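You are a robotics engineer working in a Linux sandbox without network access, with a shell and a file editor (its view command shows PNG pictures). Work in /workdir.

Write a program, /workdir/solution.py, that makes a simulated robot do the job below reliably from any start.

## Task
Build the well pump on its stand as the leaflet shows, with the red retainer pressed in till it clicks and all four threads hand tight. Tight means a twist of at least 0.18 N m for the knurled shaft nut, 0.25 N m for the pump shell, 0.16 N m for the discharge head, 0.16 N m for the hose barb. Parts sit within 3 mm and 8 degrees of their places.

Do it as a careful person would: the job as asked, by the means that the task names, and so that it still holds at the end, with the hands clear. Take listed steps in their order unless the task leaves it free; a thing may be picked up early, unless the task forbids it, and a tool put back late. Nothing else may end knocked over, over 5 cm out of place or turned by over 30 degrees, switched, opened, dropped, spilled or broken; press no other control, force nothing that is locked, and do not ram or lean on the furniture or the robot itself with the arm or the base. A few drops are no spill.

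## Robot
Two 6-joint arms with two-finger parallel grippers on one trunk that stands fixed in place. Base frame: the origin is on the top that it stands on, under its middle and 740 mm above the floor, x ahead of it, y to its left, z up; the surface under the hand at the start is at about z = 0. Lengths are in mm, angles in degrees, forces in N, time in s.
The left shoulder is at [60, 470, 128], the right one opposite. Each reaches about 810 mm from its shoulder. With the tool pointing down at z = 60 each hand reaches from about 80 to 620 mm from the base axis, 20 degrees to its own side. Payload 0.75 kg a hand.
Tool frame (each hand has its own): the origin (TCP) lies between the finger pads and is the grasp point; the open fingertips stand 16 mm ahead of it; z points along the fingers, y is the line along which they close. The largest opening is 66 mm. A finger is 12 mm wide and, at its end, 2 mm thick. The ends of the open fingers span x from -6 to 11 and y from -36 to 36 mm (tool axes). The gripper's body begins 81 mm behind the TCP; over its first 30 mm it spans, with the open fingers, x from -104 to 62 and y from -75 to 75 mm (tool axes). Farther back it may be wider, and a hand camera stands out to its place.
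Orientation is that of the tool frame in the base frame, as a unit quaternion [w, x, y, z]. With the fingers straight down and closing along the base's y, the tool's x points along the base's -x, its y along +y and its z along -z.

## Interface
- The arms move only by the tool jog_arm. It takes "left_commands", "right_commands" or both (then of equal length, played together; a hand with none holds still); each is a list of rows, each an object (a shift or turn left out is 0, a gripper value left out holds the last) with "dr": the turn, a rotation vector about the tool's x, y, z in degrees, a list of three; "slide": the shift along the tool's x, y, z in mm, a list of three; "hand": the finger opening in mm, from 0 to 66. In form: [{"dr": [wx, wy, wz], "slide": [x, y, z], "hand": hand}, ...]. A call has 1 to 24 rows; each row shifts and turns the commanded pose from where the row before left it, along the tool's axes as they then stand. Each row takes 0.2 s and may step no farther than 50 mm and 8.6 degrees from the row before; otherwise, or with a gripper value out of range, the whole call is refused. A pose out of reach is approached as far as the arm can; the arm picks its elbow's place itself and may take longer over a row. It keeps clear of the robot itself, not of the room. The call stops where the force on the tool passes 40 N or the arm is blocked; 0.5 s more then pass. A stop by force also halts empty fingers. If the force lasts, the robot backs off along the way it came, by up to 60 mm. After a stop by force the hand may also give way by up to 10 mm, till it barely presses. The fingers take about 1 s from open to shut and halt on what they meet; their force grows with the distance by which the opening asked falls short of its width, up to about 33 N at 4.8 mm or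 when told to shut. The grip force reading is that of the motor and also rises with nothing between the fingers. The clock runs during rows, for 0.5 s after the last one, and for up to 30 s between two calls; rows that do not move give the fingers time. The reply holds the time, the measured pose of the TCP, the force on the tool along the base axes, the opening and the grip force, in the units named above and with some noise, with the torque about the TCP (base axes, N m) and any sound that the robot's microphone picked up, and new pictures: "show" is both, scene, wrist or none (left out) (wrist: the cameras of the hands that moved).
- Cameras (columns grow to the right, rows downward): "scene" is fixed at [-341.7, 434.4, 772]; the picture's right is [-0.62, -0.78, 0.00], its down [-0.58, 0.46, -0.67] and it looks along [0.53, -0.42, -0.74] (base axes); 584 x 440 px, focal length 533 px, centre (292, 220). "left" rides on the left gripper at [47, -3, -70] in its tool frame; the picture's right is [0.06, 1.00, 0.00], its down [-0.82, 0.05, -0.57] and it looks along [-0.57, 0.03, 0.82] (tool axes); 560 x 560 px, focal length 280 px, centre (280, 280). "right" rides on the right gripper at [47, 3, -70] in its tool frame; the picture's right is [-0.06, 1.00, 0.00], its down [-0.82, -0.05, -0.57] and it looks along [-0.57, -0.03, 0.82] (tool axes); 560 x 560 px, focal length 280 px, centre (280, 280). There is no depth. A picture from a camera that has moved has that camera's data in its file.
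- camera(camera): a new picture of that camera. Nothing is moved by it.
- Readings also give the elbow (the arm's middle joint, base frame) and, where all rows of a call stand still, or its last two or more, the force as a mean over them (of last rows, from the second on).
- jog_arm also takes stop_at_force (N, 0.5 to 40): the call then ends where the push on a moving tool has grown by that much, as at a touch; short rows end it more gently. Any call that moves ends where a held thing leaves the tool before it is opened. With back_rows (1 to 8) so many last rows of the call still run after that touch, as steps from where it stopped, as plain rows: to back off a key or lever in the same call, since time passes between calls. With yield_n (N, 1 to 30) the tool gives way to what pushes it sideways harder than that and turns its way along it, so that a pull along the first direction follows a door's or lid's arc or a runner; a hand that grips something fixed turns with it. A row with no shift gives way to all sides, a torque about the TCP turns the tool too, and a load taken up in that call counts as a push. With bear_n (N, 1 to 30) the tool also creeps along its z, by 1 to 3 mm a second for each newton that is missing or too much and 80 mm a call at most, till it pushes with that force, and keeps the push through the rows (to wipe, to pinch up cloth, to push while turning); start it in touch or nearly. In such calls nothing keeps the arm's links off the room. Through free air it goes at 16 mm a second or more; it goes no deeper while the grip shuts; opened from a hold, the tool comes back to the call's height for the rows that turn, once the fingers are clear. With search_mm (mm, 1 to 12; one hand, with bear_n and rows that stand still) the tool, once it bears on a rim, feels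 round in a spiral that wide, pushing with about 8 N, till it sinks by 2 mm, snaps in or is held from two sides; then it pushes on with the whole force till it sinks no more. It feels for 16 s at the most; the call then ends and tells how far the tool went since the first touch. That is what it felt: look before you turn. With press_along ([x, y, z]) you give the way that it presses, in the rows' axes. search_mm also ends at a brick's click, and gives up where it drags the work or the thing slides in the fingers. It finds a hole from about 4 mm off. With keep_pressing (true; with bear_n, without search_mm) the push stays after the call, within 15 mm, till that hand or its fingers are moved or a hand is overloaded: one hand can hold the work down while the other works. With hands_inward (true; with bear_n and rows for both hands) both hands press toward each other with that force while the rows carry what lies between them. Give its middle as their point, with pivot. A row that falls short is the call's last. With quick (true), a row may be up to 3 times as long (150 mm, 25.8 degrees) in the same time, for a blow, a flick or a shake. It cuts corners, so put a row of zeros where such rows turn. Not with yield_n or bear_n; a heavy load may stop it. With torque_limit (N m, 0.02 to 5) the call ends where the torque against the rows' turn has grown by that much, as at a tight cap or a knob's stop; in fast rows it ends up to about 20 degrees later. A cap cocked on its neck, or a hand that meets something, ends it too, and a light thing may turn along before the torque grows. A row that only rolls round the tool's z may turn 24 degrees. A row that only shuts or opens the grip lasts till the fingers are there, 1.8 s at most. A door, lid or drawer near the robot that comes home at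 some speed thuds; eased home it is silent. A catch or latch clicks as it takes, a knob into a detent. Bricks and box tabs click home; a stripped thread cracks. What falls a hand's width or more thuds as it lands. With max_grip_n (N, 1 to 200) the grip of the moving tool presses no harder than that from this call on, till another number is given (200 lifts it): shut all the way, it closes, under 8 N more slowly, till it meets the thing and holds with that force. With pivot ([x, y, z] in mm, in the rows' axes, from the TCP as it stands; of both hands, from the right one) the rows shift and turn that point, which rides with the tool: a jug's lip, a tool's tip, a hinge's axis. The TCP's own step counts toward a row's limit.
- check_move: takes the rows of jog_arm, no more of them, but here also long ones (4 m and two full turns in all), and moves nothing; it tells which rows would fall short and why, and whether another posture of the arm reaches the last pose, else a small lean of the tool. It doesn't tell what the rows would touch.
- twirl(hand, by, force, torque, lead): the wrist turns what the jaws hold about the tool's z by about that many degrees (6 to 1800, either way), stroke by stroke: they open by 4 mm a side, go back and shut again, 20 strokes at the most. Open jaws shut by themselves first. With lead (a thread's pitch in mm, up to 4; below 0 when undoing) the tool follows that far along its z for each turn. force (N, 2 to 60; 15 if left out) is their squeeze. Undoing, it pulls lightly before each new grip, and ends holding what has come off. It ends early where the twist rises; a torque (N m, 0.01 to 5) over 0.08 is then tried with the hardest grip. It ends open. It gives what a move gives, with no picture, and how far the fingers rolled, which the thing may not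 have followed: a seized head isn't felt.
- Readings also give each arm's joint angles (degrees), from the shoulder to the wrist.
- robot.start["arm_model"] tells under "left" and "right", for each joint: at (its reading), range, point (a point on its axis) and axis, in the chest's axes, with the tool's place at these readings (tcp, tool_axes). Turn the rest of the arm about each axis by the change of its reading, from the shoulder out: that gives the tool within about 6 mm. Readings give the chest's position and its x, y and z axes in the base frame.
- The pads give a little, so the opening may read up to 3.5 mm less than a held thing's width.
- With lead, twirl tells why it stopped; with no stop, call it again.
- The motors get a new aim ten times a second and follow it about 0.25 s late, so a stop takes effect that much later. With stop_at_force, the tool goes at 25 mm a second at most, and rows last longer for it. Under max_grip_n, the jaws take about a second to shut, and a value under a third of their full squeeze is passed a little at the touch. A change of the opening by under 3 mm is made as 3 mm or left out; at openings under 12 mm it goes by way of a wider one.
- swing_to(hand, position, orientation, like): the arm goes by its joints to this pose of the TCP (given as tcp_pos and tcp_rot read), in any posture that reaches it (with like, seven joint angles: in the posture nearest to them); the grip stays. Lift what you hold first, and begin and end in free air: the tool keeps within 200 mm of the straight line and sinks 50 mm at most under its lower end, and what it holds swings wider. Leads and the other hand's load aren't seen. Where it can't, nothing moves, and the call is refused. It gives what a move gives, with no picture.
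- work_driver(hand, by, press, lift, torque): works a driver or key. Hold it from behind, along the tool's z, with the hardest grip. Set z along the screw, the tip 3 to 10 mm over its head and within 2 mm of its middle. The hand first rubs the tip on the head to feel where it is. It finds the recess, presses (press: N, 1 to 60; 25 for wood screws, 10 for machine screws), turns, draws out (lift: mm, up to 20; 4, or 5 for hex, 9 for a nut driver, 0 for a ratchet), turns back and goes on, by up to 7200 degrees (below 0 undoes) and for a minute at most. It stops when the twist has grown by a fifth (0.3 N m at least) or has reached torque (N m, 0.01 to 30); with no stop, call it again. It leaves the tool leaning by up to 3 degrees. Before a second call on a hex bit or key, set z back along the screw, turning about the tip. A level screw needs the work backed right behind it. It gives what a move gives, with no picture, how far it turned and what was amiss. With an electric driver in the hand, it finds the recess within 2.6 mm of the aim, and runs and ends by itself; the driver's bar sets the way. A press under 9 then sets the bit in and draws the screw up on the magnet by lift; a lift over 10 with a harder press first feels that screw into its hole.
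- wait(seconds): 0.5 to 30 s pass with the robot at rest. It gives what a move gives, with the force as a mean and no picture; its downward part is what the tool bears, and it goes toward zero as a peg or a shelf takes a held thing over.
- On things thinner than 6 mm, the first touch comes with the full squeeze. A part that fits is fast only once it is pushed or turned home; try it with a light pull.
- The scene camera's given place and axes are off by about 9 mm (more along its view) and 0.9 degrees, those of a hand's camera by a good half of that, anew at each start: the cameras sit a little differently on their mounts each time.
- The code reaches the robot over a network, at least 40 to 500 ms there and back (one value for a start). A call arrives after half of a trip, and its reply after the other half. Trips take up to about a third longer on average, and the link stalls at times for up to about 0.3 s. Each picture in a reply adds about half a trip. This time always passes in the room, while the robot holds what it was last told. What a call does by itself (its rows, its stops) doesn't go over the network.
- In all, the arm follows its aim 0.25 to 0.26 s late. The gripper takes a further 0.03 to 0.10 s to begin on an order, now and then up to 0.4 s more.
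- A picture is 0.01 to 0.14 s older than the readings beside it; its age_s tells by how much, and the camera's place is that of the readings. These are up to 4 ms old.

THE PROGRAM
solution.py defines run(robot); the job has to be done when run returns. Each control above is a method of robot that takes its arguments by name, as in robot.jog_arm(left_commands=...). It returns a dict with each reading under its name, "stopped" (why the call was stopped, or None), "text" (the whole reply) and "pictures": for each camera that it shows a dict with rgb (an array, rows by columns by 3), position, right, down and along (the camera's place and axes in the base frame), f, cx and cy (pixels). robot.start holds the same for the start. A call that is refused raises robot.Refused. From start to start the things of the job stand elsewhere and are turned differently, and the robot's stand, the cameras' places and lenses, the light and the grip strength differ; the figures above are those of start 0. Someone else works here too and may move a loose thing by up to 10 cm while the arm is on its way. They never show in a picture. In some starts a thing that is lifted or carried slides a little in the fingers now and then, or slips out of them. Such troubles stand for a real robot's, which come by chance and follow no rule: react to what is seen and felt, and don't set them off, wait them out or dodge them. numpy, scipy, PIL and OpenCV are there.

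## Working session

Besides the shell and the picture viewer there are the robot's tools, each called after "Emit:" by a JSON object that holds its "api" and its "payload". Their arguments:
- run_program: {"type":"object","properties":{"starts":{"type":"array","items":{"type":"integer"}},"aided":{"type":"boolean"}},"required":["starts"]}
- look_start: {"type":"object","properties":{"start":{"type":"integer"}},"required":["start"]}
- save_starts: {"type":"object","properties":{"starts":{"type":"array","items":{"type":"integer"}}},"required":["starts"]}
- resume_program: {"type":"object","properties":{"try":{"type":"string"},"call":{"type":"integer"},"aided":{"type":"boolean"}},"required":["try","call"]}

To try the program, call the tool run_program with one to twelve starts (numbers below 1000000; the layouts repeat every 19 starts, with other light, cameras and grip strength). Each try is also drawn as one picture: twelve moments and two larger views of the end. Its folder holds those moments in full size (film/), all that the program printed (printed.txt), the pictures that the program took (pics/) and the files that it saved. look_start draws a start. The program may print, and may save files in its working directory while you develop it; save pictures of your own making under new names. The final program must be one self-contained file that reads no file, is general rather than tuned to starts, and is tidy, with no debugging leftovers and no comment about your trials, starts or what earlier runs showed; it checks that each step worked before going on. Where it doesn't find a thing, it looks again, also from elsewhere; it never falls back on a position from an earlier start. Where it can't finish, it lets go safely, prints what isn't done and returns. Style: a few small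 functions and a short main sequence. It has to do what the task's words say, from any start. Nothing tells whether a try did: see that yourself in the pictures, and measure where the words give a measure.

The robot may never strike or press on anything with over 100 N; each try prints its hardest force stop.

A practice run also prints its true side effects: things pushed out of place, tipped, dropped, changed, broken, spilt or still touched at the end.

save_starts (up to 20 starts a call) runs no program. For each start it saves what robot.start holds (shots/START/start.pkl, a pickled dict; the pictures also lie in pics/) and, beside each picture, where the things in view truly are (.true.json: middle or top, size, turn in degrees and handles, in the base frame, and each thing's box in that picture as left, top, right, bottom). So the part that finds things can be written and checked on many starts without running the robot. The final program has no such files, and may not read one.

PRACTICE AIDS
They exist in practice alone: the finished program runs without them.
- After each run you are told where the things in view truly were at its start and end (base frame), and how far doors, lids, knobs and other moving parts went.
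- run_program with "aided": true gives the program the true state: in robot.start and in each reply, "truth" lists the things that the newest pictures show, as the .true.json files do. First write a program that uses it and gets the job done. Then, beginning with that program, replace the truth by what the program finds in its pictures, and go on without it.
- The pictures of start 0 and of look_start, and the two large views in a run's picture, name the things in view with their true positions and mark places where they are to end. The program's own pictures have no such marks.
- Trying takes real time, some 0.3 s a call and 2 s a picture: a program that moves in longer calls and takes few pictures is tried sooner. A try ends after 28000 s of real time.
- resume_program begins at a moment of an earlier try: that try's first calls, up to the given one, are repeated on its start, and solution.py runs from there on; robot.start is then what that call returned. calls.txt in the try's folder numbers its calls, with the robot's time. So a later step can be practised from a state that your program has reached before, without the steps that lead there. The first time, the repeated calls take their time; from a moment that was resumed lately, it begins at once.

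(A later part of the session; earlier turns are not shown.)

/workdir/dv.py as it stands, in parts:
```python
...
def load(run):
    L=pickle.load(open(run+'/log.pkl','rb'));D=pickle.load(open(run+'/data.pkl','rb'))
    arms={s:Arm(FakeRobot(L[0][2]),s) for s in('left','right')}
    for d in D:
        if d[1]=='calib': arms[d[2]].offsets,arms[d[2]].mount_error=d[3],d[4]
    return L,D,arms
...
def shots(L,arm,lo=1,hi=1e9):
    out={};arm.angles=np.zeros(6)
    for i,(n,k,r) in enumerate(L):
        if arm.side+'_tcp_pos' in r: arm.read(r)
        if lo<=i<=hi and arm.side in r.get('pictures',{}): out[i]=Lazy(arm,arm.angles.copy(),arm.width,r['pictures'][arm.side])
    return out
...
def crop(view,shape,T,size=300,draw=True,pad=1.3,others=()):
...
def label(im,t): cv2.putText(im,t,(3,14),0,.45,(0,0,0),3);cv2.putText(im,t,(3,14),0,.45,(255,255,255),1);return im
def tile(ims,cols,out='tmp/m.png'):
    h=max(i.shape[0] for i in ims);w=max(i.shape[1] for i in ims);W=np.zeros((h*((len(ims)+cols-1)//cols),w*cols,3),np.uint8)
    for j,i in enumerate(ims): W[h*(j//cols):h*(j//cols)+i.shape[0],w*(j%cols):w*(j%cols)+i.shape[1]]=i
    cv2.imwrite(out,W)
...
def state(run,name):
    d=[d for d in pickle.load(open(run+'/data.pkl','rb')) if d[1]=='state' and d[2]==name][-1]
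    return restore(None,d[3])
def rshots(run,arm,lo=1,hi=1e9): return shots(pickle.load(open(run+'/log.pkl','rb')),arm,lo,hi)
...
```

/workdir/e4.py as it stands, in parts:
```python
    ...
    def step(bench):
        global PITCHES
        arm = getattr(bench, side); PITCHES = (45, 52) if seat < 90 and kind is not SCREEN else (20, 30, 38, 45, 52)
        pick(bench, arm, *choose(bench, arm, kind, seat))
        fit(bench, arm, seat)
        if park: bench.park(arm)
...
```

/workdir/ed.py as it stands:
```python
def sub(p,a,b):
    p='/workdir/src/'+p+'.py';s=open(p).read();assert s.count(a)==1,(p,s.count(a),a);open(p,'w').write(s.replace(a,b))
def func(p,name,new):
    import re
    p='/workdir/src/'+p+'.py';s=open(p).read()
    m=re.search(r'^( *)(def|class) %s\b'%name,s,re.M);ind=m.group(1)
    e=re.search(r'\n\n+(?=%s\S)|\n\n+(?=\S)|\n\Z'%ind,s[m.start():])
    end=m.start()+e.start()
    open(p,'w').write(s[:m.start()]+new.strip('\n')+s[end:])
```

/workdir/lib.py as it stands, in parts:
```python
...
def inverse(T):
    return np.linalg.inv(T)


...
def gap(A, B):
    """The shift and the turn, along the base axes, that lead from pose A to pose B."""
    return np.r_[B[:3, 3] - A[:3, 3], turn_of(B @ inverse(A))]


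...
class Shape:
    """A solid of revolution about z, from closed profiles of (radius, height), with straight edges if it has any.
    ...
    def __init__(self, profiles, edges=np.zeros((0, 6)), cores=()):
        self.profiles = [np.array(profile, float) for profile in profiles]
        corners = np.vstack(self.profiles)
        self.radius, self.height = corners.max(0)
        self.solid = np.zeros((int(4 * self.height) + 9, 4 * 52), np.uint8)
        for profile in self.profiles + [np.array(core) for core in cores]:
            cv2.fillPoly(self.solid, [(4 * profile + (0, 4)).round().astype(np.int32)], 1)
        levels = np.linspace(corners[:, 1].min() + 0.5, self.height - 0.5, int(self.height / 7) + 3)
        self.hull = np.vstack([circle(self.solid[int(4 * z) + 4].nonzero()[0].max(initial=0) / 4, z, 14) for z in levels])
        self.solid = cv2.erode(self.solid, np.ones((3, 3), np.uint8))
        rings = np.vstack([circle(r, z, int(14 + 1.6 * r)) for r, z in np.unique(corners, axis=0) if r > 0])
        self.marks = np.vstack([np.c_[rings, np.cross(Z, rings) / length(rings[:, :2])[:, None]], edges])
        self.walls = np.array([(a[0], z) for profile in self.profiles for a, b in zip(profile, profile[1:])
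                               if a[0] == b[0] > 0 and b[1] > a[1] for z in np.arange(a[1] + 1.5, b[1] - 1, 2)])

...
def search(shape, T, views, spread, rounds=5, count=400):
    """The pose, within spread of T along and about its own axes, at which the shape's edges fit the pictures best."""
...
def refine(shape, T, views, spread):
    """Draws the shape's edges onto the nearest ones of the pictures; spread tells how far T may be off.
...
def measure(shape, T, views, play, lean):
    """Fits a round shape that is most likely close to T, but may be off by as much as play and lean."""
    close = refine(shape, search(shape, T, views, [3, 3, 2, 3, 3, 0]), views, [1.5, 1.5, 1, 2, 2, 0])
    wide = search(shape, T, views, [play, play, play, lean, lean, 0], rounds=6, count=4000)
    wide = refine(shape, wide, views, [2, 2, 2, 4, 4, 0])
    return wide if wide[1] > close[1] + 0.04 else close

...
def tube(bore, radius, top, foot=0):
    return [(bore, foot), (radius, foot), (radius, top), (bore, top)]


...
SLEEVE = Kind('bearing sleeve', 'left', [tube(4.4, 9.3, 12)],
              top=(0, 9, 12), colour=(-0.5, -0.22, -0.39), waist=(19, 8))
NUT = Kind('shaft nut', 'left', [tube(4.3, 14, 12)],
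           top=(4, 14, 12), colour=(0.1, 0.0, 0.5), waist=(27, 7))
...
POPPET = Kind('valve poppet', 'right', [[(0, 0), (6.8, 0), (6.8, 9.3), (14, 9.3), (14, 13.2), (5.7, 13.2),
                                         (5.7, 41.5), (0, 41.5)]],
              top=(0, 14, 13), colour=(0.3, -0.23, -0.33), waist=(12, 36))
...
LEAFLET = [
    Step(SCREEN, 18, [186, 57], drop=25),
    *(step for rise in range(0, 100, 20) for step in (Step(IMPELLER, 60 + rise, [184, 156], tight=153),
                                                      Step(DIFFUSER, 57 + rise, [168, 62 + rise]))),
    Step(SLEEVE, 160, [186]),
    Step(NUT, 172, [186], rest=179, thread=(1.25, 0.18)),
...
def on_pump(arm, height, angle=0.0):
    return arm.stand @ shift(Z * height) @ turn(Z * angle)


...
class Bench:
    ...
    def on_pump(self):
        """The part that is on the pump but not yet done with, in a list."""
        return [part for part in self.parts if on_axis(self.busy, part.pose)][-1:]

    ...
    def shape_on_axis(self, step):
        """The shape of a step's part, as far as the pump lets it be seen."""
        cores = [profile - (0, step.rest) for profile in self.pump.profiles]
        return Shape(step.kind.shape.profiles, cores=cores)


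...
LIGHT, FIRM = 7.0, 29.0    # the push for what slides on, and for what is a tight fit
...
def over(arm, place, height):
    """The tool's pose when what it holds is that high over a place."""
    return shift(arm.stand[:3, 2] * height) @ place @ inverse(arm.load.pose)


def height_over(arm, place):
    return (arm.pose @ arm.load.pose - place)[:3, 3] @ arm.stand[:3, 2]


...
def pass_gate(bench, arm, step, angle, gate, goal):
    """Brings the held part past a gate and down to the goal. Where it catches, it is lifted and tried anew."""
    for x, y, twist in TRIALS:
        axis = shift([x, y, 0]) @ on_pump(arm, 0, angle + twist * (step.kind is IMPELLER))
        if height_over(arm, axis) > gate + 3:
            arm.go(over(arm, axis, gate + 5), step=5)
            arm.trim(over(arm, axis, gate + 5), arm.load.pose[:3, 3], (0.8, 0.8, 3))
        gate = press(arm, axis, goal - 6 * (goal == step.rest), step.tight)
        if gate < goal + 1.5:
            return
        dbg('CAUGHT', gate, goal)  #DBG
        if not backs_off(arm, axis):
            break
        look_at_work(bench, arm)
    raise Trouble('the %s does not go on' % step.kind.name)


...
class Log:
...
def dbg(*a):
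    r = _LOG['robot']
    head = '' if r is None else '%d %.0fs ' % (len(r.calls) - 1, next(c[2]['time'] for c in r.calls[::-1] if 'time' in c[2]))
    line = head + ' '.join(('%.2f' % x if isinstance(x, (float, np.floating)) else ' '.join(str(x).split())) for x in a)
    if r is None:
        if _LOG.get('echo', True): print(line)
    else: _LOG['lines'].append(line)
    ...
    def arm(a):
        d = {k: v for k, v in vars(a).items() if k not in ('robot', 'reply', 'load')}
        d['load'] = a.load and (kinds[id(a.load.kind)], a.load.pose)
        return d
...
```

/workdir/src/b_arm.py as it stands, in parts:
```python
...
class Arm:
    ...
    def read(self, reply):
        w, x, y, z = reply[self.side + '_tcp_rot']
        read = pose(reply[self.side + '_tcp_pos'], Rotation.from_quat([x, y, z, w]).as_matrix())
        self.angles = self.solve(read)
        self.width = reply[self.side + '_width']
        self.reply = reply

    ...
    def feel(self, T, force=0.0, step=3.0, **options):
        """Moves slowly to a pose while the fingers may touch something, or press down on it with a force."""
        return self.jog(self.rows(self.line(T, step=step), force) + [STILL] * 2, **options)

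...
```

Emit:
{"api": "resume_program", "payload": {"try": "035_start1", "call": 58, "aided": true}}

```text
start 1: the program ran to its end; ended at 445 s after 138 calls; force stops 1, the hardest at 41 N; side effects: none; picture: runs/036_start1/film.png
truly, at the start (base frame, mm): pump stand middle [156.0, -13.0, 93.0], turned 154.0 degrees; impeller middle [111.0, 324.0, 18.0], turned 97.0 degrees; diffuser middle [238.0, 358.0, 16.0], turned 87.0 degrees; impeller middle [102.0, 207.0, 18.0], turned -50.0 degrees; diffuser middle [247.0, 215.0, 19.0], turned -90.0 degrees; impeller middle [97.0, 133.0, 18.0], turned -90.0 degrees; diffuser middle [247.0, 133.0, 19.0], turned -90.0 degrees; impeller middle [23.0, 297.0, 18.0], turned -90.0 degrees; diffuser middle [173.0, 297.0, 19.0], turned -90.0 degrees; impeller middle [23.0, 215.0, 18.0], turned -90.0 degrees; diffuser middle [173.0, 215.0, 19.0], turned -90.0 degrees; inlet screen middle [44.0, -171.0, 21.0], turned -92.0 degrees; bearing sleeve middle [141.0, 117.0, 14.0], turned 11.0 degrees; valve poppet middle [134.0, -173.0, 29.0], turned -92.0 degrees; knurled shaft nut middle [-2.0, 164.0, 14.0], turned -159.0 degrees; pump shell middle [199.0, -348.0, 28.0], turned 2.0 degrees
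truly, at the end (base frame, mm): pump stand middle [156.0, -13.0, 93.0], turned 154.0 degrees; impeller middle [111.0, 324.0, 18.0], turned 97.0 degrees; diffuser middle [238.0, 358.0, 16.0], turned 87.0 degrees; impeller middle [156.0, -14.0, 90.0], turned -145.0 degrees; diffuser middle [247.0, 215.0, 19.0], turned -90.0 degrees; diffuser middle [156.0, -14.0, 68.0], turned 76.0 degrees; impeller middle [23.0, 297.0, 18.0], turned -90.0 degrees; diffuser middle [173.0, 297.0, 19.0], turned -90.0 degrees; impeller middle [23.0, 215.0, 18.0], turned -90.0 degrees; diffuser middle [157.0, -14.0, 88.0], turned 156.0 degrees; inlet screen middle [156.0, -14.0, 31.0], turned 54.0 degrees; bearing sleeve middle [141.0, 117.0, 14.0], turned 12.0 degrees; valve poppet middle [134.0, -173.0, 29.0], turned -92.0 degrees; knurled shaft nut middle [-2.0, 164.0, 14.0], turned -159.0 degrees; pump shell middle [199.0, -348.0, 28.0], turned 2.0 degrees; discharge head middle [132.0, -263.0, 29.0], turned -92.0 degrees
```

```bash
cd /workdir && grep -v trim runs/036_start1/dbg.txt | cut -c1-118 | sed -n 1,75p
```

```text
0 157s ===== s1 impeller
0 157s fetch 10.25
0 157s pick left impeller [ 95.36 136.01 10.97] 0.01 pitch 45.00
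4 173s look impeller [-1.61 -0.76 -1.09 0.06 1.5 0.03] 0.57
5 175s look impeller [ 1.12 0.16 0.91 -0.24 -1.48 0. ] 0.63
5 175s socket -0.43
6 177s gripped 17.50 [-0.72 1.37 0.54 -0.71 -1.9 0.07]
7 179s fitting 5.68 0 60 [-64.35 26.42 100.37 -65.09 39.36 98.24]
8 183s load [-0.1 -0.52 -0.24 0.05 0.06 -0.05] 0.76 17.50
8 183s stand [ 0.34 -2.38 0.08] 0.83
8 183s fitting 5.73 0 60 [-64.45 26.82 99.84 -65.07 39.24 98.08]
14 191s press [ -1.04 0.26 180.25] [-0.26 0.17 0.23] 0.90 [0.07, -0.81, 1.45]
15 193s press [ 0.65 -0.62 171.17] [-0.35 0.08 0.24] 0.86 [0.05, -0.48, 1.68]
16 195s press [ 1.83 -1.07 164.6 ] [ 0.12 -0.25 0.06] 0.23 [0.66, -0.59, 1.41]
20 200s press [ 0.12 0.05 153.61] [-0.17 0.12 -0.02] 0.96 [-0.07, 0.39, 2.68]
21 202s press [ -0.13 -0.29 152. ] [-0.8 0.38 -0. ] 4.35 [0.38, 5.02, 9.17]
22 204s press [ -0.26 -0.14 149.82] [-0.89 0.03 -0.03] 7.47 [0.36, 4.39, 13.35]
23 206s press [ -0.3 -0.08 147.76] [-0.77 0.14 -0.2 ] 10.65 [0.65, 3.45, 15.52]
24 208s press [ -0.32 -0.03 147.52] [-0.98 0.09 -0.43] 14.68 [0.64, 4.16, 20.38]
25 210s press [ 0.01 -0.03 140.03] [-0.1 0.39 0.26] 15.38 [1.08, -1.25, 19.4]
26 211s press [ -0.34 -0.19 131.46] [-0.22 0.42 0.13] 15.58 [1.08, 2.42, 20.44]
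27 213s press [ -0.06 0.27 120.97] [0.11 0.54 0.03] 14.88 [0.82, 0.69, 19.0]
28 215s press [ -0.24 -0.09 113.32] [-0.19 0.46 -0.02] 15.52 [0.91, 1.38, 20.19]
29 217s press [ 0.08 -0.02 105.79] [-0.06 0.49 0.03] 16.22 [0.89, 0.38, 19.8]
30 219s press [-0.04 0.16 95.99] [-0.15 0.55 -0.01] 15.83 [1.47, -1.31, 19.22]
31 220s press [ 0.01 -0.03 85.96] [ 0.09 0.31 -0.12] 15.34 [0.41, -0.7, 19.16]
32 222s press [ 0.03 -0.01 77.32] [-0.03 0.22 -0.08] 15.51 [1.12, -0.87, 19.22]
33 224s press [ 0.06 0.27 68.17] [ 0.08 0.26 -0.03] 15.43 [1.61, -0.42, 19.62]
34 226s press [-0. -0.15 60.76] [-0.22 0.25 -0.27] 16.24 [1.09, 3.07, 21.95]
35 228s press [-0.27 -0.08 60.64] [-0.7 0.47 -0.24] 19.61 [0.3, 6.0, 27.03]
36 229s press [-0.27 0.01 60.45] [-0.57 0.72 0.01] 22.88 [0.6, 4.91, 32.08]
37 231s press [-0.27 0.1 60.31] [-0.85 0.56 -0.09] 26.08 [0.33, 5.15, 37.26]
38 233s press [-0.16 0.12 60.16] [-0.65 0.55 -0.01] 29.21 [-1.3, 10.83, 35.85]
41 238s released impeller [-0.02 -0.08 0.42 -0.31 0.23 -0.01] 0.56
41 238s stand [-0.14 -0.42 -0.38] 0.50
41 238s ===== s2 diffuser
41 238s fetch 12.16
41 238s pick left diffuser [245.37 138.35 9.51] 0.00 pitch 52.00
43 250s look diffuser [ 0.68 0.57 -0.13 -0.34 1.01 0. ] 0.62
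44 252s look diffuser [-0.59 -0.36 0.82 -0.06 -0.19 0. ] 0.59
46 256s gripped 47.80 [ 0.45 2.15 -0.02 0.04 0.39 -0.22]
47 258s fitting 6.49 100 57 [-59.46 50.04 64.58 -50.14 86.56 118.8 ]
47 258s route 15 74
49 269s load [-0.32 -0.12 1.21 0.12 -0.51 -0.16] 0.71 47.80
49 269s stand [-0.37 -0.15 0.01] 0.53
49 269s fitting 6.43 100 57 [-59.5 49.78 64.64 -49.76 86.3 118.76]
55 278s press [ 0.68 1.09 166.57] [-0.39 -0.09 -0.54] 0.24 [0.53, -0.9, 1.34]
56 280s press [ -0.34 0.54 155.28] [-0.23 0.09 -0.43] -0.94 [0.56, -1.29, 1.51]
57 282s press [ -0.2 -0.33 144.6 ] [-0.26 -0.22 -0.3 ] -0.87 [0.72, -1.81, 0.7]
58 284s press [ -0.65 0.28 133.88] [-0.3 -0.06 -0.33] -0.90 [0.27, -0.76, 0.81]
59 286s press [ -0.36 -0.78 120.79] [-0.06 -0.07 -0.35] -2.13 [-0.46, 0.46, 0.75]
60 288s press [ -0.11 -0.17 110.54] [-0.4 -0.06 -0.48] -0.65 [0.61, -0.43, 0.99]
61 290s press [ 0.7 0.56 100.37] [-0.22 0.01 -0.34] -0.61 [0.37, -0.56, 0.62]
62 292s press [ 0.57 0.56 91.29] [-0.44 -0.08 -0.26] -0.04 [0.62, -1.11, 0.63]
63 294s press [ 0.53 -0.81 81.38] [-0.42 -0.01 -0.42] -0.48 [0.33, -0.88, 0.8]
64 296s press [ 1. -0.39 69.48] [ 0. -0.17 -0.39] -1.55 [0.07, 0.22, 0.77]
67 300s press [-0.72 -0.62 58.43] [ 0.38 -0.08 -0.09] -0.39 [-0.26, -0.16, 2.56]
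68 302s press [-0.43 -0.15 57.78] [-0.3 0.52 0.06] 3.66 [1.16, 2.68, 9.0]
69 304s press [-0.3 0.05 57.61] [-0.38 0.67 0.21] 7.22 [1.65, 2.72, 13.6]
72 309s released diffuser [ 0.11 -0.02 0.79 0.57 -0.14 0.21] 0.62
72 309s stand [-0.89 -0.34 0.86] 0.43
72 309s ===== s3 impeller
72 309s fetch 6.78
72 309s pick left impeller [ 99.14 209.91 10.85] 0.00 pitch 30.00
74 321s look impeller [ 0.72 0.35 -1.09 0.51 -0.4 0. ] 0.63
75 323s look impeller [-0.46 -0.13 0.52 -0.6 1.2 0. ] 0.58
75 323s socket 6.70
76 325s gripped 17.30 [-0.03 -0.16 0.97 -0.94 1.45 -6.42]
77 326s fitting 3.57 240 80 [-81.76 22.14 94.43 13.21 32.85 -23.05]
78 332s load [-0.84 -0.07 1.22 0.56 0.24 -0.33] 0.68 17.30
78 332s stand [ 2.2 1.31 -0.48] 0.61
78 332s fitting 3.74 240 80 [-81.67 21.66 95.09 13.91 32.54 -22.84]
80 335s press [ -0.48 -1.55 179.26] [-0.32 0.24 -0.1 ] 0.34 [0.28, -0.42, 1.34]
81 337s press [ -0.27 -0.69 169.81] [-0.21 0.06 0.11] 0.15 [-0.02, -0.77, 1.61]
82 339s press [ -0.42 -0.79 166.7 ] [-0.12 0.14 -0.02] 0.45 [-0.48, -0.58, 1.45]
```

```bash
cd /workdir && export OMP_NUM_THREADS=1 && python - <<'E'
from ed import *
func('i_hand','press','''
def press(arm, place, lowest, seat=-np.inf, tight=-np.inf):
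    """Brings the held part down over a place, as far as the lowest height or till it stays. Returns its height.

    Short of its seat the push grows with what the part lags behind: up to a light one, or a firm one below tight.
    """
    force, height = 0.0, height_over(arm, place)
    while height > lowest + 1 and not arm.clicked:
        most, give = FIRM if height < tight else LIGHT, arm.give(arm.angles)[1]
        aim = max(height - np.clip((LIGHT + 2) * give, 5, 9), lowest)
        force = np.clip(force, 0, max(most + 2 - (height - aim) / give, 0))
        went_on = arm.feel(over(arm, place, aim), force)
        before, height = height, height_over(arm, place)
        force += (height - aim) / give
        dbg('press', (inverse(place) @ arm.pose @ arm.load.pose)[:3, 3], gap(over(arm, place, height), arm.pose)[3:], force, arm.reply.get(arm.side + '_mean force'))  #DBG
        if not went_on or (before - height < 1 and (force > most or height < seat + 0.8)):
            break
    return height
''')
sub('j_build','goal - 6 * (goal == step.rest), step.tight)','goal - 6 * (goal == step.rest), step.rest, step.tight)')
E
python build.py
```

```text
(no output)
```

Emit:
{"api": "run_program", "payload": {"starts": [1,2,4,11,14], "aided": true}}

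```text
start 1: the program ran to its end; ended at 1617 s after 741 calls; force stops 0; side effects: none; picture: runs/037_start1/film.png
truly, at the start (base frame, mm): pump stand middle [156.0, -13.0, 93.0], turned 154.0 degrees; impeller middle [111.0, 324.0, 18.0], turned 97.0 degrees; diffuser middle [238.0, 358.0, 16.0], turned 87.0 degrees; impeller middle [102.0, 207.0, 18.0], turned -50.0 degrees; diffuser middle [247.0, 215.0, 19.0], turned -90.0 degrees; impeller middle [97.0, 133.0, 18.0], turned -90.0 degrees; diffuser middle [247.0, 133.0, 19.0], turned -90.0 degrees; impeller middle [23.0, 297.0, 18.0], turned -90.0 degrees; diffuser middle [173.0, 297.0, 19.0], turned -90.0 degrees; impeller middle [23.0, 215.0, 18.0], turned -90.0 degrees; diffuser middle [173.0, 215.0, 19.0], turned -90.0 degrees; inlet screen middle [44.0, -171.0, 21.0], turned -92.0 degrees; bearing sleeve middle [141.0, 117.0, 14.0], turned 11.0 degrees; valve poppet middle [134.0, -173.0, 29.0], turned -92.0 degrees; knurled shaft nut middle [-2.0, 164.0, 14.0], turned -159.0 degrees; pump shell middle [199.0, -348.0, 28.0], turned 2.0 degrees
truly, at the end (base frame, mm): pump stand middle [156.0, -13.0, 93.0], turned 154.0 degrees; diffuser middle [156.0, -14.0, 148.0], turned 99.0 degrees; diffuser middle [156.0, -14.0, 108.0], turned 134.0 degrees; diffuser middle [156.0, -14.0, 68.0], turned 75.0 degrees; diffuser middle [156.0, -14.0, 128.0], turned 115.0 degrees; diffuser middle [156.0, -13.0, 88.0], turned 164.0 degrees; inlet screen middle [156.0, -13.0, 31.0], turned 52.0 degrees; bearing sleeve middle [156.0, -13.0, 166.0], turned -5.0 degrees; valve poppet middle [155.0, -13.0, 225.0], turned -73.0 degrees; knurled shaft nut middle [156.0, -13.0, 178.0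], turned -126.0 degrees; pump shell middle [156.0, -13.0, 122.0], turned -41.0 degrees; discharge head middle [156.0, -13.0, 211.0], turned -56.0 degrees; valve retainer middle [156.0, -13.0, 233.0], turned 88.0 degrees; hose barb middle [156.0, -13.0, 249.0], turned -69.0 degrees; casing board middle [133.0, -219.0, 7.0], turned -91.0 degrees; stage board middle [135.0, 215.0, 4.0], turned -90.0 degrees
Trying again: the left arm was held up
Trying again: the shaft nut is not home
Trying again: the valve poppet is not home
The pump is built.

start 2: the program ran to its end; ended at 1728 s after 737 calls; force stops 0; side effects: none; picture: runs/037_start2/film.png
truly, at the start (base frame, mm): pump stand middle [186.0, -30.0, 93.0], turned -158.0 degrees; impeller middle [87.0, 317.0, 18.0], turned 131.0 degrees; diffuser middle [271.0, 321.0, 19.0], turned -152.0 degrees; impeller middle [96.0, 216.0, 18.0], turned -91.0 degrees; diffuser middle [246.0, 214.0, 19.0], turned -91.0 degrees; impeller middle [95.0, 134.0, 18.0], turned -91.0 degrees; diffuser middle [237.0, 110.0, 19.0], turned 146.0 degrees; impeller middle [22.0, 325.0, 18.0], turned -89.0 degrees; diffuser middle [163.0, 308.0, 19.0], turned -2.0 degrees; impeller middle [22.0, 216.0, 18.0], turned -91.0 degrees; diffuser middle [183.0, 236.0, 19.0], turned 178.0 degrees; inlet screen middle [-20.0, -186.0, 18.0], turned -105.0 degrees; bearing sleeve middle [148.0, 148.0, 14.0], turned 105.0 degrees; valve poppet middle [165.0, -190.0, 29.0], turned 139.0 degrees; knurled shaft nut middle [43.0, 126.0, 14.0], turned 37.0 degrees; pump shell middle [225.0, -270.0, 86.0], turned -90.0 degrees
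truly, at the end (base frame, mm): pump stand middle [187.0, -31.0, 93.0], turned -159.0 degrees; diffuser middle [187.0, -32.0, 128.0], turned 168.0 degrees; diffuser middle [187.0, -31.0, 88.0], turned -2.0 degrees; diffuser middle [188.0, -31.0, 68.0], turned -15.0 degrees; impeller middle [188.0, -31.0, 150.0], turned 81.0 degrees; diffuser middle [187.0, -32.0, 148.0], turned -173.0 degrees; diffuser middle [187.0, -31.0, 108.0], turned 28.0 degrees; inlet screen middle [187.0, -30.0, 31.0], turned -134.0 degrees; bearing sleeve middle [188.0, -31.0, 166.0], turned -16.0 degrees; valve poppet middle [187.0, -30.0, 225.0], turned 172.0 degrees; knurled shaft nut middle [187.0, -31.0, 178.0], turned 0.0 degrees; pump shell middle [187.0, -31.0, 122.0], turned -83.0 degrees; discharge head middle [187.0, -31.0, 211.0], turned -74.0 degrees; valve retainer middle [63.0, -305.0, 15.0], turned 9.0 degrees; hose barb middle [225.0, -180.0, 37.0], turned -90.0 degrees; casing board middle [135.0, -225.0, 7.0], turned -90.0 degrees
Trying again: the bearing sleeve is not home
Trying again: the valve poppet is not home
Trying again: the valve poppet is not where it was
Trying again: the valve poppet is not where it was
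Trying again: the valve poppet is not where it was
Trying again: the valve poppet is not where it was
Trying again: the valve poppet is not where it was
Trying again: the valve poppet is not where it was
Stopped, as the valve poppet could not be fitted. Not done: valve poppet, retainer, hose barb.

start 4: the program ran to its end; ended at 1784 s after 852 calls; force stops 0; side effects: none; picture: runs/037_start4/film.png
truly, at the start (base frame, mm): pump stand middle [210.0, -36.0, 93.0], turned 19.0 degrees; impeller middle [97.0, 297.0, 18.0], turned -90.0 degrees; diffuser middle [267.0, 358.0, 16.0], turned -178.0 degrees; impeller middle [97.0, 215.0, 18.0], turned -90.0 degrees; diffuser middle [247.0, 215.0, 19.0], turned -90.0 degrees; impeller middle [57.0, 145.0, 18.0], turned -14.0 degrees; diffuser middle [247.0, 133.0, 19.0], turned -90.0 degrees; impeller middle [23.0, 297.0, 18.0], turned -90.0 degrees; diffuser middle [164.0, 323.0, 19.0], turned -135.0 degrees; impeller middle [23.0, 215.0, 18.0], turned -90.0 degrees; diffuser middle [173.0, 215.0, 19.0], turned -90.0 degrees; inlet screen middle [2.0, -173.0, 21.0], turned 156.0 degrees; bearing sleeve middle [169.0, 167.0, 14.0], turned 9.0 degrees; valve poppet middle [160.0, -334.0, 21.0], turned 115.0 degrees; knurled shaft nut middle [-1.0, 81.0, 11.0], turned 165.0 degrees; pump shell middle [225.0, -270.0, 86.0], turned -90.0 degrees
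truly, at the end (base frame, mm): pump stand middle [209.0, -35.0, 93.0], turned 18.0 degrees; diffuser middle [208.0, -36.0, 108.0], turned 17.0 degrees; impeller middle [209.0, -35.0, 150.0], turned 81.0 degrees; diffuser middle [208.0, -36.0, 148.0], turned 84.0 degrees; diffuser middle [208.0, -36.0, 128.0], turned 130.0 degrees; inlet screen middle [208.0, -35.0, 31.0], turned 121.0 degrees; bearing sleeve middle [209.0, -35.0, 166.0], turned -2.0 degrees; valve poppet middle [209.0, -36.0, 225.0], turned 107.0 degrees; knurled shaft nut middle [209.0, -35.0, 178.0], turned 144.0 degrees; pump shell middle [209.0, -35.0, 122.0], turned -80.0 degrees; discharge head middle [209.0, -35.0, 211.0], turned -116.0 degrees; valve retainer middle [209.0, -35.0, 233.0], turned 42.0 degrees; hose barb middle [209.0, -35.0, 249.0], turned 77.0 degrees; casing board middle [135.0, -225.0, 7.0], turned -90.0 degrees; stage board middle [135.0, 215.0, 4.0], turned -90.0 degrees; well pump leaflet middle [429.0, -101.0, 133.0], turned -84.0 degrees
Trying again: the inlet screen slipped out of the fingers
Trying again: the valve poppet is not home
Trying again: the valve poppet is not where it was
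Trying again: the valve poppet is not where it was
Trying again: the valve poppet is not where it was
Trying again: the valve poppet is not where it was
Trying again: the valve poppet is not where it was
Trying again: the hose barb is not where it was
The pump is built.

start 11: the program ran to its end; ended at 1069 s after 467 calls; force stops 0; side effects: none; picture: runs/037_start11/film.png
truly, at the start (base frame, mm): pump stand middle [197.0, -15.0, 93.0], turned -123.0 degrees; impeller middle [102.0, 337.0, 18.0], turned -96.0 degrees; diffuser middle [267.0, 348.0, 17.0], turned -57.0 degrees; impeller middle [97.0, 215.0, 18.0], turned -90.0 degrees; diffuser middle [247.0, 215.0, 19.0], turned -90.0 degrees; impeller middle [114.0, 151.0, 18.0], turned -5.0 degrees; diffuser middle [247.0, 133.0, 19.0], turned -90.0 degrees; impeller middle [23.0, 297.0, 18.0], turned -90.0 degrees; diffuser middle [173.0, 297.0, 19.0], turned -90.0 degrees; impeller middle [23.0, 215.0, 18.0], turned -90.0 degrees; diffuser middle [173.0, 215.0, 19.0], turned -90.0 degrees; inlet screen middle [-19.0, -171.0, 18.0], turned 102.0 degrees; bearing sleeve middle [198.0, 154.0, 14.0], turned 168.0 degrees; valve poppet middle [135.0, -180.0, 29.0], turned -90.0 degrees; knurled shaft nut middle [3.0, 160.0, 14.0], turned 168.0 degrees; pump shell middle [225.0, -293.0, 36.0], turned 152.0 degrees
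truly, at the end (base frame, mm): pump stand middle [197.0, -15.0, 93.0], turned -123.0 degrees; diffuser middle [197.0, -15.0, 68.0], turned 92.0 degrees; diffuser middle [197.0, -15.0, 108.0], turned -152.0 degrees; diffuser middle [197.0, -15.0, 88.0], turned -162.0 degrees; diffuser middle [198.0, -15.0, 148.0], turned 119.0 degrees; diffuser middle [198.0, -15.0, 128.0], turned -101.0 degrees; inlet screen middle [197.0, -14.0, 31.0], turned 60.0 degrees; bearing sleeve middle [198.0, -15.0, 166.0], turned 123.0 degrees; valve poppet middle [135.0, -180.0, 29.0], turned -90.0 degrees; knurled shaft nut middle [3.0, 160.0, 14.0], turned 168.0 degrees; pump shell middle [224.0, -293.0, 36.0], turned 152.0 degrees; discharge head middle [128.0, -328.0, 26.0], turned 39.0 degrees; valve retainer middle [28.0, -323.0, 12.0], turned 19.0 degrees; hose barb middle [223.0, -191.0, 37.0], turned -116.0 degrees; stage board middle [135.0, 215.0, 4.0], turned -90.0 degrees; casing board middle [135.0, -225.0, 7.0], turned -90.0 degrees
Trying again: the stand is not where it was
Trying again: the fingers missed the diffuser
Trying again: the bearing sleeve is not home
Trying again: the bearing sleeve cannot be gripped
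Trying again: the bearing sleeve cannot be gripped
Trying again: the bearing sleeve cannot be gripped
Trying again: the bearing sleeve cannot be gripped
Trying again: the bearing sleeve cannot be gripped
Trying again: the bearing sleeve cannot be gripped
Stopped, as the bearing sleeve could not be fitted. Not done: bearing sleeve, shaft nut, pump shell, discharge head, valve poppet, retainer, hose barb.

start 14: the program ran to its end; ended at 1536 s after 746 calls; force stops 0; side effects: none; picture: runs/037_start14/film.png
truly, at the start (base frame, mm): pump stand middle [142.0, -13.0, 93.0], turned -98.0 degrees; impeller middle [33.0, 280.0, 18.0], turned -178.0 degrees; diffuser middle [249.0, 322.0, 16.0], turned 73.0 degrees; impeller middle [-21.0, 359.0, 14.0], turned -105.0 degrees; diffuser middle [197.0, 215.0, 19.0], turned -90.0 degrees; impeller middle [47.0, 133.0, 18.0], turned -90.0 degrees; diffuser middle [197.0, 133.0, 19.0], turned -90.0 degrees; impeller middle [-27.0, 297.0, 18.0], turned -90.0 degrees; diffuser middle [116.0, 316.0, 19.0], turned 93.0 degrees; impeller middle [-27.0, 215.0, 18.0], turned -90.0 degrees; diffuser middle [93.0, 203.0, 19.0], turned -10.0 degrees; inlet screen middle [5.0, -159.0, 21.0], turned -163.0 degrees; bearing sleeve middle [110.0, 143.0, 14.0], turned 25.0 degrees; knurled shaft nut middle [-40.0, 161.0, 14.0], turned -65.0 degrees; pump shell middle [175.0, -270.0, 86.0], turned -90.0 degrees; discharge head middle [85.0, -270.0, 29.0], turned -90.0 degrees
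truly, at the end (base frame, mm): pump stand middle [142.0, -13.0, 93.0], turned -99.0 degrees; diffuser middle [142.0, -14.0, 128.0], turned -15.0 degrees; diffuser middle [142.0, -13.0, 108.0], turned 22.0 degrees; diffuser middle [142.0, -13.0, 88.0], turned -179.0 degrees; diffuser middle [141.0, -14.0, 148.0], turned -45.0 degrees; diffuser middle [142.0, -14.0, 68.0], turned -150.0 degrees; inlet screen middle [141.0, -14.0, 31.0], turned -43.0 degrees; bearing sleeve middle [142.0, -13.0, 166.0], turned 56.0 degrees; valve poppet middle [142.0, -13.0, 225.0], turned 19.0 degrees; knurled shaft nut middle [142.0, -13.0, 178.0], turned -18.0 degrees; pump shell middle [142.0, -13.0, 122.0], turned -129.0 degrees; discharge head middle [142.0, -13.0, 211.0], turned -146.0 degrees; valve retainer middle [3.0, -291.0, 15.0], turned -103.0 degrees; hose barb middle [171.0, -345.0, 29.0], turned -89.0 degrees; stage board middle [85.0, 215.0, 4.0], turned -90.0 degrees; casing board middle [85.0, -225.0, 7.0], turned -90.0 degrees
Trying again: the impeller is not where it was
Trying again: the shaft nut is not home
Trying again: the valve poppet is not home
Trying again: the valve poppet is not where it was
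Trying again: the valve poppet is not where it was
Trying again: the valve poppet is not where it was
Trying again: the valve poppet is not where it was
Trying again: the valve poppet is not where it was
Trying again: the valve poppet is not where it was
Stopped, as the valve poppet could not be fitted. Not done: valve poppet, retainer, hose barb.
```

```bash
cd /workdir
cat > ctx.sh <<'E'
#!/bin/bash
# ctx.sh RUNDIR [before] [max]
grep -v -E " (trim|twist) " $1/dbg.txt | grep -B${2:-3} -m${3:-3} -E "TROUBLE|GAVE|Traceback" | cut -c1-${4:-150}
E
chmod +x ctx.sh; for s in 1 2 4 11 14; do echo "## $s"; ./ctx.sh runs/037_start$s 3 $([ $s = 11 ] && echo 4 || echo 3); done
```

```text
## 1
311 696s pick left diffuser [232.33 360.74 4.94] 11.09 pitch 20.00
312 701s look diffuser [-1.13 -1.37 0.25 -0.74 -0. 0. ] 0.75
313 703s CUT left ["left hand out of reach, approached as far as the arm can: row 5 (row 5: the arm would meet the robot's body; short by 5.0 mm and 0
313 703s TROUBLE the left arm was held up
--
378 849s press [ -0.19 -0.32 179.49] [-0.32 -0.13 0.05] 2.68 [0.71, -4.73, 4.78]
379 850s press [ -0.14 -0.3 179.35] [-0.48 -0.14 -0.12] 6.16 [-1.01, 1.88, 7.31]
382 855s released shaft nut [ 0.07 -0.46 2.2 -4.24 -0.69 -0.04] 0.62
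382 855s TROUBLE the shaft nut is not home
--
635 1386s press [ -0.38 0.38 204.16] [ 0.5 -0.05 -0.12] 2.86 [1.23, 5.45, 4.57]
636 1388s press [ -0.05 0.9 203.87] [ 0.75 -0.04 0.03] 6.58 [0.95, 3.09, 11.53]
639 1393s released valve poppet [-0.95 -0.95 5.88 2.16 -0.26 0.04] 0.57
639 1393s TROUBLE the valve poppet is not home
## 2
352 799s press [ 0.49 0.03 160.53] [-0.21 0.08 -0.08] 3.84 [0.56, -1.67, 7.82]
353 801s press [ 0.51 0.08 160.56] [-0.34 -0.01 0.02] 7.37 [-0.51, -0.15, 11.88]
356 806s released bearing sleeve [ 0.45 -0.59 2.75 -0.48 2.12 0.03] 0.56
356 806s TROUBLE the bearing sleeve is not home
--
630 1383s press [ 0.97 -0.07 204.88] [ 0.21 -0.12 0.15] 4.13 [1.03, 0.49, 12.68]
631 1385s press [ 1.22 -0.03 204.78] [ 0.99 -0.41 0.04] 8.50 [2.08, 3.11, 13.15]
634 1390s released valve poppet [-1.03 -0.03 3.65 0.89 0.53 0.04] 0.62
634 1390s TROUBLE the valve poppet is not home
--
649 1437s pick right valve poppet [188.31 -30.76 206.2 ] 9.35 pitch 0.00
650 1443s look valve poppet [-0.3 -0.99 3.45 -1.38 0.73 0.07] 0.47
651 1445s look valve poppet [ 0.36 -0.11 0.52 0.8 -0.73 -0.07] 0.34
651 1445s TROUBLE the valve poppet is not where it was
## 4
26 87s look inlet screen [ 0.15 0.04 -0.15 -0.09 -0.15 -0. ] 0.52
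28 90s gripped 54.60 [-0.07 -0.7 0.74 0.2 -0.02 -0.09]
29 91s CUT right ['stopped in row 4 (right hand): the held thing left the tool; the commanded pose is now the measured one']
29 91s TROUBLE the inlet screen slipped out of the fingers
--
648 1276s press [ -0.94 -1.25 204.25] [-0. 0.11 0.13] 4.51 [1.91, 2.95, 10.54]
649 1278s press [ -0.59 -0.37 203.98] [ 0.75 -0.22 0.11] 8.46 [2.61, 6.13, 12.92]
652 1283s released valve poppet [-1.38 -0.93 4.18 0.83 -0.03 0. ] 0.53
652 1283s TROUBLE the valve poppet is not home
--
667 1323s fetch 6.63
667 1323s pick right valve poppet [209.78 -26.68 205.04] 8.79 pitch 20.00
668 1329s look valve poppet [ 0.36 1.93 10.66 13.06 -4.08 0.03] 0.39
668 1329s TROUBLE the valve poppet is not where it was
## 11
56 148s press [ 0.04 -0.55 18.73] [0.36 0.52 0.23] 6.93 [0.57, -7.73, 13.54]
59 153s released inlet screen [-0.5 -0.53 0.91 -0.36 0.23 0.22] 0.56
59 153s stand [-1.68 1.16 2.17] 0.33
59 153s TROUBLE the stand is not where it was
--
224 491s look diffuser [-0.86 0.5 1.32 0.32 1. -0.02] 0.71
225 494s look diffuser [ 0.07 -0.01 0.09 -0.03 -0.04 0. ] 0.42
229 499s gripped 0.00 [-1.83 1.68 -1.29 -0.03 0.15 -0.18]
229 499s TROUBLE the fingers missed the diffuser
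--
386 830s press [ 0.31 0.39 160.82] [-0.51 -0.21 0.11] 3.87 [0.54, -2.56, 8.54]
387 832s press [ 0.14 0.57 160.31] [-0.67 -0.22 0.13] 7.43 [0.41, 2.47, 12.36]
390 837s released bearing sleeve [ 1. 0.78 2.1 0.17 -2.89 0.05] 0.58
390 837s TROUBLE the bearing sleeve is not home
--
402 871s not bearing sleeve [378.4 106.18 24.52] 72.78 0.34
402 871s found bearing sleeve [ -0.81 400.56 16.65] 90.49 0.67
402 871s fetch inf
402 871s TROUBLE the bearing sleeve cannot be gripped
## 14
75 190s fetch 10.01
75 190s pick left impeller [ 44.78 131.41 8.42] 0.01 pitch 45.00
78 204s look impeller [ 0.74 -1.44 -3.4 2.73 -4.08 0.05] 0.18
78 204s TROUBLE the impeller is not where it was
--
407 818s press [ -0.98 -0.44 178.59] [-0.24 0.18 0.04] 3.08 [-0.03, -3.75, 7.09]
408 819s press [ -0.94 -0.53 178.45] [-0.51 -0.34 -0.01] 6.11 [0.51, -2.67, 9.16]
411 824s released shaft nut [ 0.24 -0.11 2.31 -6.54 -2.73 -0.17] 0.72
411 824s TROUBLE the shaft nut is not home
--
640 1240s press [ -0.17 0.47 204.33] [ 0.54 -0.06 -0.1 ] 1.62 [1.42, 5.94, 4.02]
641 1241s press [ -0.02 1.01 204.3 ] [ 1.14 -0.36 -0.22] 5.43 [1.35, 3.26, 12.27]
644 1245s released valve poppet [-1.12 -0.96 6.23 1.71 0.14 -0.01] 0.63
644 1245s TROUBLE the valve poppet is not home
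```

```bash
cd /workdir && export OMP_NUM_THREADS=1 && cat > rel.py <<'E'
import sys,re,glob,collections,numpy as np
np.set_printoptions(precision=2,suppress=True,linewidth=200)
R=collections.defaultdict(list)
for f in sorted(glob.glob('runs/%s_start*/dbg.txt'%sys.argv[1])):
    for l in open(f):
        m=re.search(r'released ([a-z ]+) \[(.*)\] (\S+)',l)
        if m: R[m[1]].append([*map(float,m[2].split()),float(m[3])])
for k,v in R.items():
    v=np.array(v);print('%-15s'%k,len(v),'dz',np.sort(v[:,2])[[0,len(v)//2,-1]],'xy max %.1f tilt max %.1f'%(np.hypot(v[:,0],v[:,1]).max(),np.hypot(v[:,3],v[:,4]).max()),'support',np.sort(v[:,6])[[0,len(v)//2]])
E
python rel.py 037; sed -n '/TROUBLE the bearing sleeve is not home/,+8p' runs/037_start11/dbg.txt | cut -c1-120; cat > t5.py <<'E'
from dv import *
ims=[]
for run,name,k,calls,si in (('runs/037_start1','s15',0,(639,),15),('runs/037_start2','s15',0,(634,650),15),('runs/037_start14','s15',0,(644,),15),('runs/037_start11','s11',1,(390,),11),('runs/037_start2','s11',1,(356,),11),('runs/037_start1','s12',1,(382,),12),('runs/037_start14','s12',1,(411,),12)):
    b=state(run,name);arm=b.arms[k];S=rshots(run,arm);step=LEAFLET[si];sh=b.shape_on_axis(step)
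    for i in calls:
        if i not in S: arm=b.arms[1-k];S=rshots(run,arm)
        v=S[i]();T=on_pump(arm,step.rest);T,s=refine(sh,T,[v],[1,1,0,0,0,0])
        ims.append(label(crop(v,sh,T,330,True,1.1),'%d %.2f'%(i,s)))
tile(ims,4)
E
python t5.py
```

```text
inlet screen    5 dz [-0.2   0.26  0.91] xy max 1.7 tilt max 0.7 support [0.53 0.56]
impeller        25 dz [-0.02  0.59  1.08] xy max 1.6 tilt max 1.2 support [0.44 0.54]
diffuser        25 dz [-1.24 -0.36  0.68] xy max 2.4 tilt max 3.8 support [0.45 0.53]
bearing sleeve  5 dz [0.5  1.5  2.75] xy max 1.3 tilt max 2.9 support [0.55 0.58]
shaft nut       4 dz [0.68 2.2  2.31] xy max 0.6 tilt max 7.1 support [0.56 0.62]
pump shell      5 dz [-1.26 -0.82  0.08] xy max 1.8 tilt max 1.1 support [0.64 0.68]
discharge head  4 dz [-0.77 -0.32  0.13] xy max 1.2 tilt max 0.3 support [0.62 0.64]
valve poppet    4 dz [3.65 5.88 6.23] xy max 1.7 tilt max 2.2 support [0.53 0.62]
retainer        2 dz [0.12 1.1  1.1 ] xy max 1.3 tilt max 2.6 support [0.61 0.65]
hose barb       2 dz [0.12 1.14 1.14] xy max 1.4 tilt max 1.3 support [0.51 0.6 ]
390 837s TROUBLE the bearing sleeve is not home
402 871s stand [-0.53 1.97 -1.99] 0.42
402 871s on axis [ -1.92 0.61 159.43] 0.42
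402 871s not bearing sleeve [ -6.47 402.2 5.16] 0.00 0.30
402 871s not bearing sleeve [ 93.75 378.99 0.49] 27.84 0.20
402 871s not bearing sleeve [148.25 436.66 3.56] 47.38 0.21
402 871s not bearing sleeve [368.57 107.92 13.67] 0.00 0.29
402 871s not bearing sleeve [ 62.24 373.96 10.54] 0.00 0.15
402 871s not bearing sleeve [378.4 106.18 24.52] 72.78 0.34
```

View /workdir/tmp/m.png

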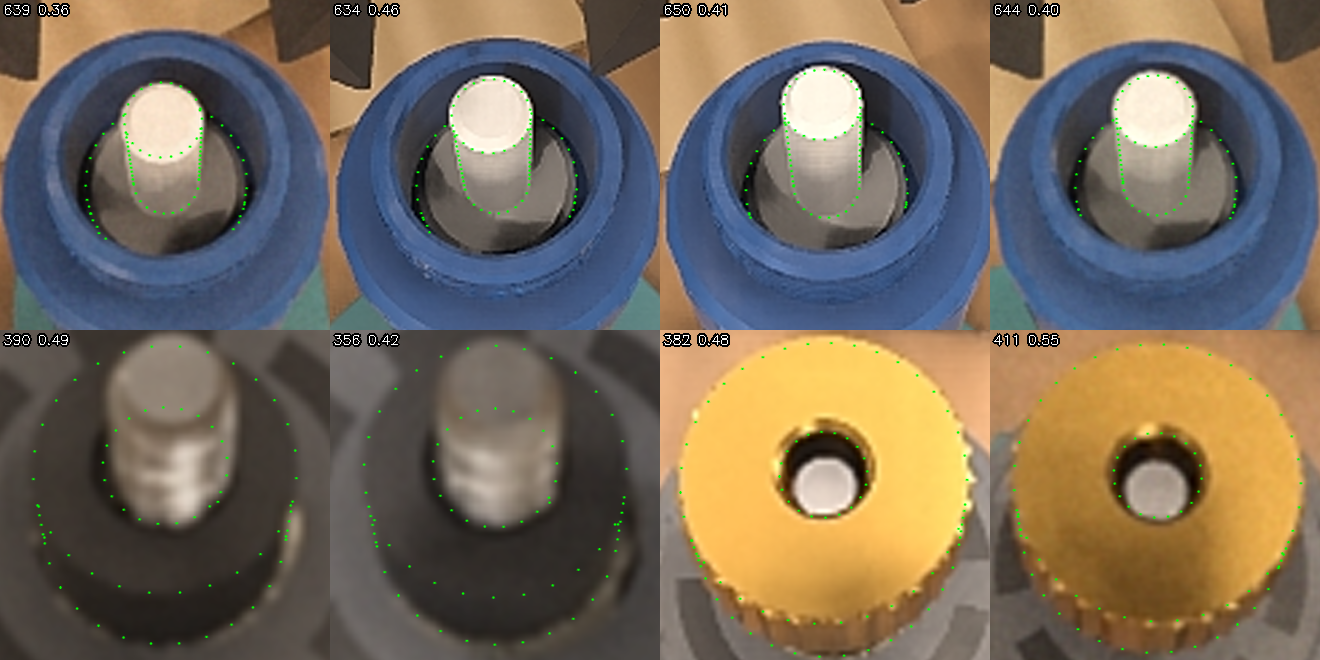

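```bash
cd /workdir && export OMP_NUM_THREADS=1 && python - <<'E'
from ed import *
sub('c_view','''        self.solid = np.zeros((int(4 * self.height) + 9, 4 * 52), np.uint8)''','''        self.solid = np.zeros((int(4 * self.height) + 160, 4 * 52), np.uint8)''')
E
python build.py; cat > fitshape.py <<'E'
from dv import *
import itertools
def gather(kind,runs):
    si=[i for i,s in enumerate(LEAFLET) if s.kind is kind][0];step=LEAFLET[si];out=[]
    for run in runs:
        lines=open(run+'/dbg.txt').read().split('\n')
        try: b=state(run,'s%d'%si)
        except IndexError: continue
        L=pickle.load(open(run+'/log.pkl','rb'));S=[shots(L,a) for a in b.arms];seen=set()
        for l in lines:
            w=l.split()
            if len(w)>3 and w[2] in('released','look') and kind.name in l and len(seen)<3:
                i=int(w[0]);k=0 if i in S[0] else 1;v=S[k][i]();arm=b.arms[k]
                if w[2]=='released':
                    T=on_pump(arm,step.rest);T,_=refine(b.shape_on_axis(step),T,[v],[1,1,0,0,0,0]);out.append((v,T,[1,1,.05,1,1,0],[p-(0,step.rest) for p in b.pump.profiles]));seen.add(i);break
                else:
                    T=[p.pose for p in b.parts if p.kind is kind][0];T,s=measure(kind.shape,T,[v],4,4);seen.add(i)
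                    if s>.45: out.append((v,T,[1,1,2,1,1,0],()))
    return out
def fit(kind,make,x,runs,steps=(0.4,0.2)):
    D=gather(kind,runs);x=np.array(x,float)
    def score(x):
        return np.mean([refine(Shape(make(*x),cores=c),T,[v],sp)[1] for v,T,sp,c in D])
    best=score(x);print(kind.name,len(D),best)
    for d in steps:
        for _ in range(2):
            for j in range(len(x)):
                for s in (d,-d):
                    y=x.copy();y[j]+=s;sc=score(y)
                    if sc>best+5e-4: x,best=y,sc;break
    print(x,best)
    return [label(crop(v,Shape(make(*x),cores=c),refine(Shape(make(*x),cores=c),T,[v],sp)[0],260,True,1.1),'') for v,T,sp,c in D[:5]]
if __name__=='__main__':
    runs=['runs/037_start%d'%s for s in (1,2,4,11,14)]
    ims=fit(POPPET,lambda r,rt,zc,rd,z2,z1,rb:[[(0,0),(rb,0),(rb,z1),(rd,z1),(rd,z2),(r,z2),(r,zc),(rt,42),(0,42)]],[6,5,41,13.6,13,9.3,6.8],runs)
    ims+=fit(SLEEVE,lambda b,r:[tube(b,r,12)],[4.7,9.5],runs,(.2,.1))
    ims+=fit(NUT,lambda b,c,r:[[(b,0),(r,0),(r,12),(c,12),(b,11.2)]],[4.2,5,14],runs,(.2,.1))
    tile(ims,5)
E
time python fitshape.py
```

```text
valve poppet 12 0.5160313018920827
[ 6.   6.  41.8 14.  12.8  9.9  6.8] 0.7324775619247256
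bearing sleeve 15 0.619103831305216
[4.3 9.4] 0.6678385130385968
shaft nut 12 0.6037616983903696
[ 4.1  4.8 14.1] 0.6340087322119987
real	0m15.691s
user	0m13.896s
sys	0m0.903s
```

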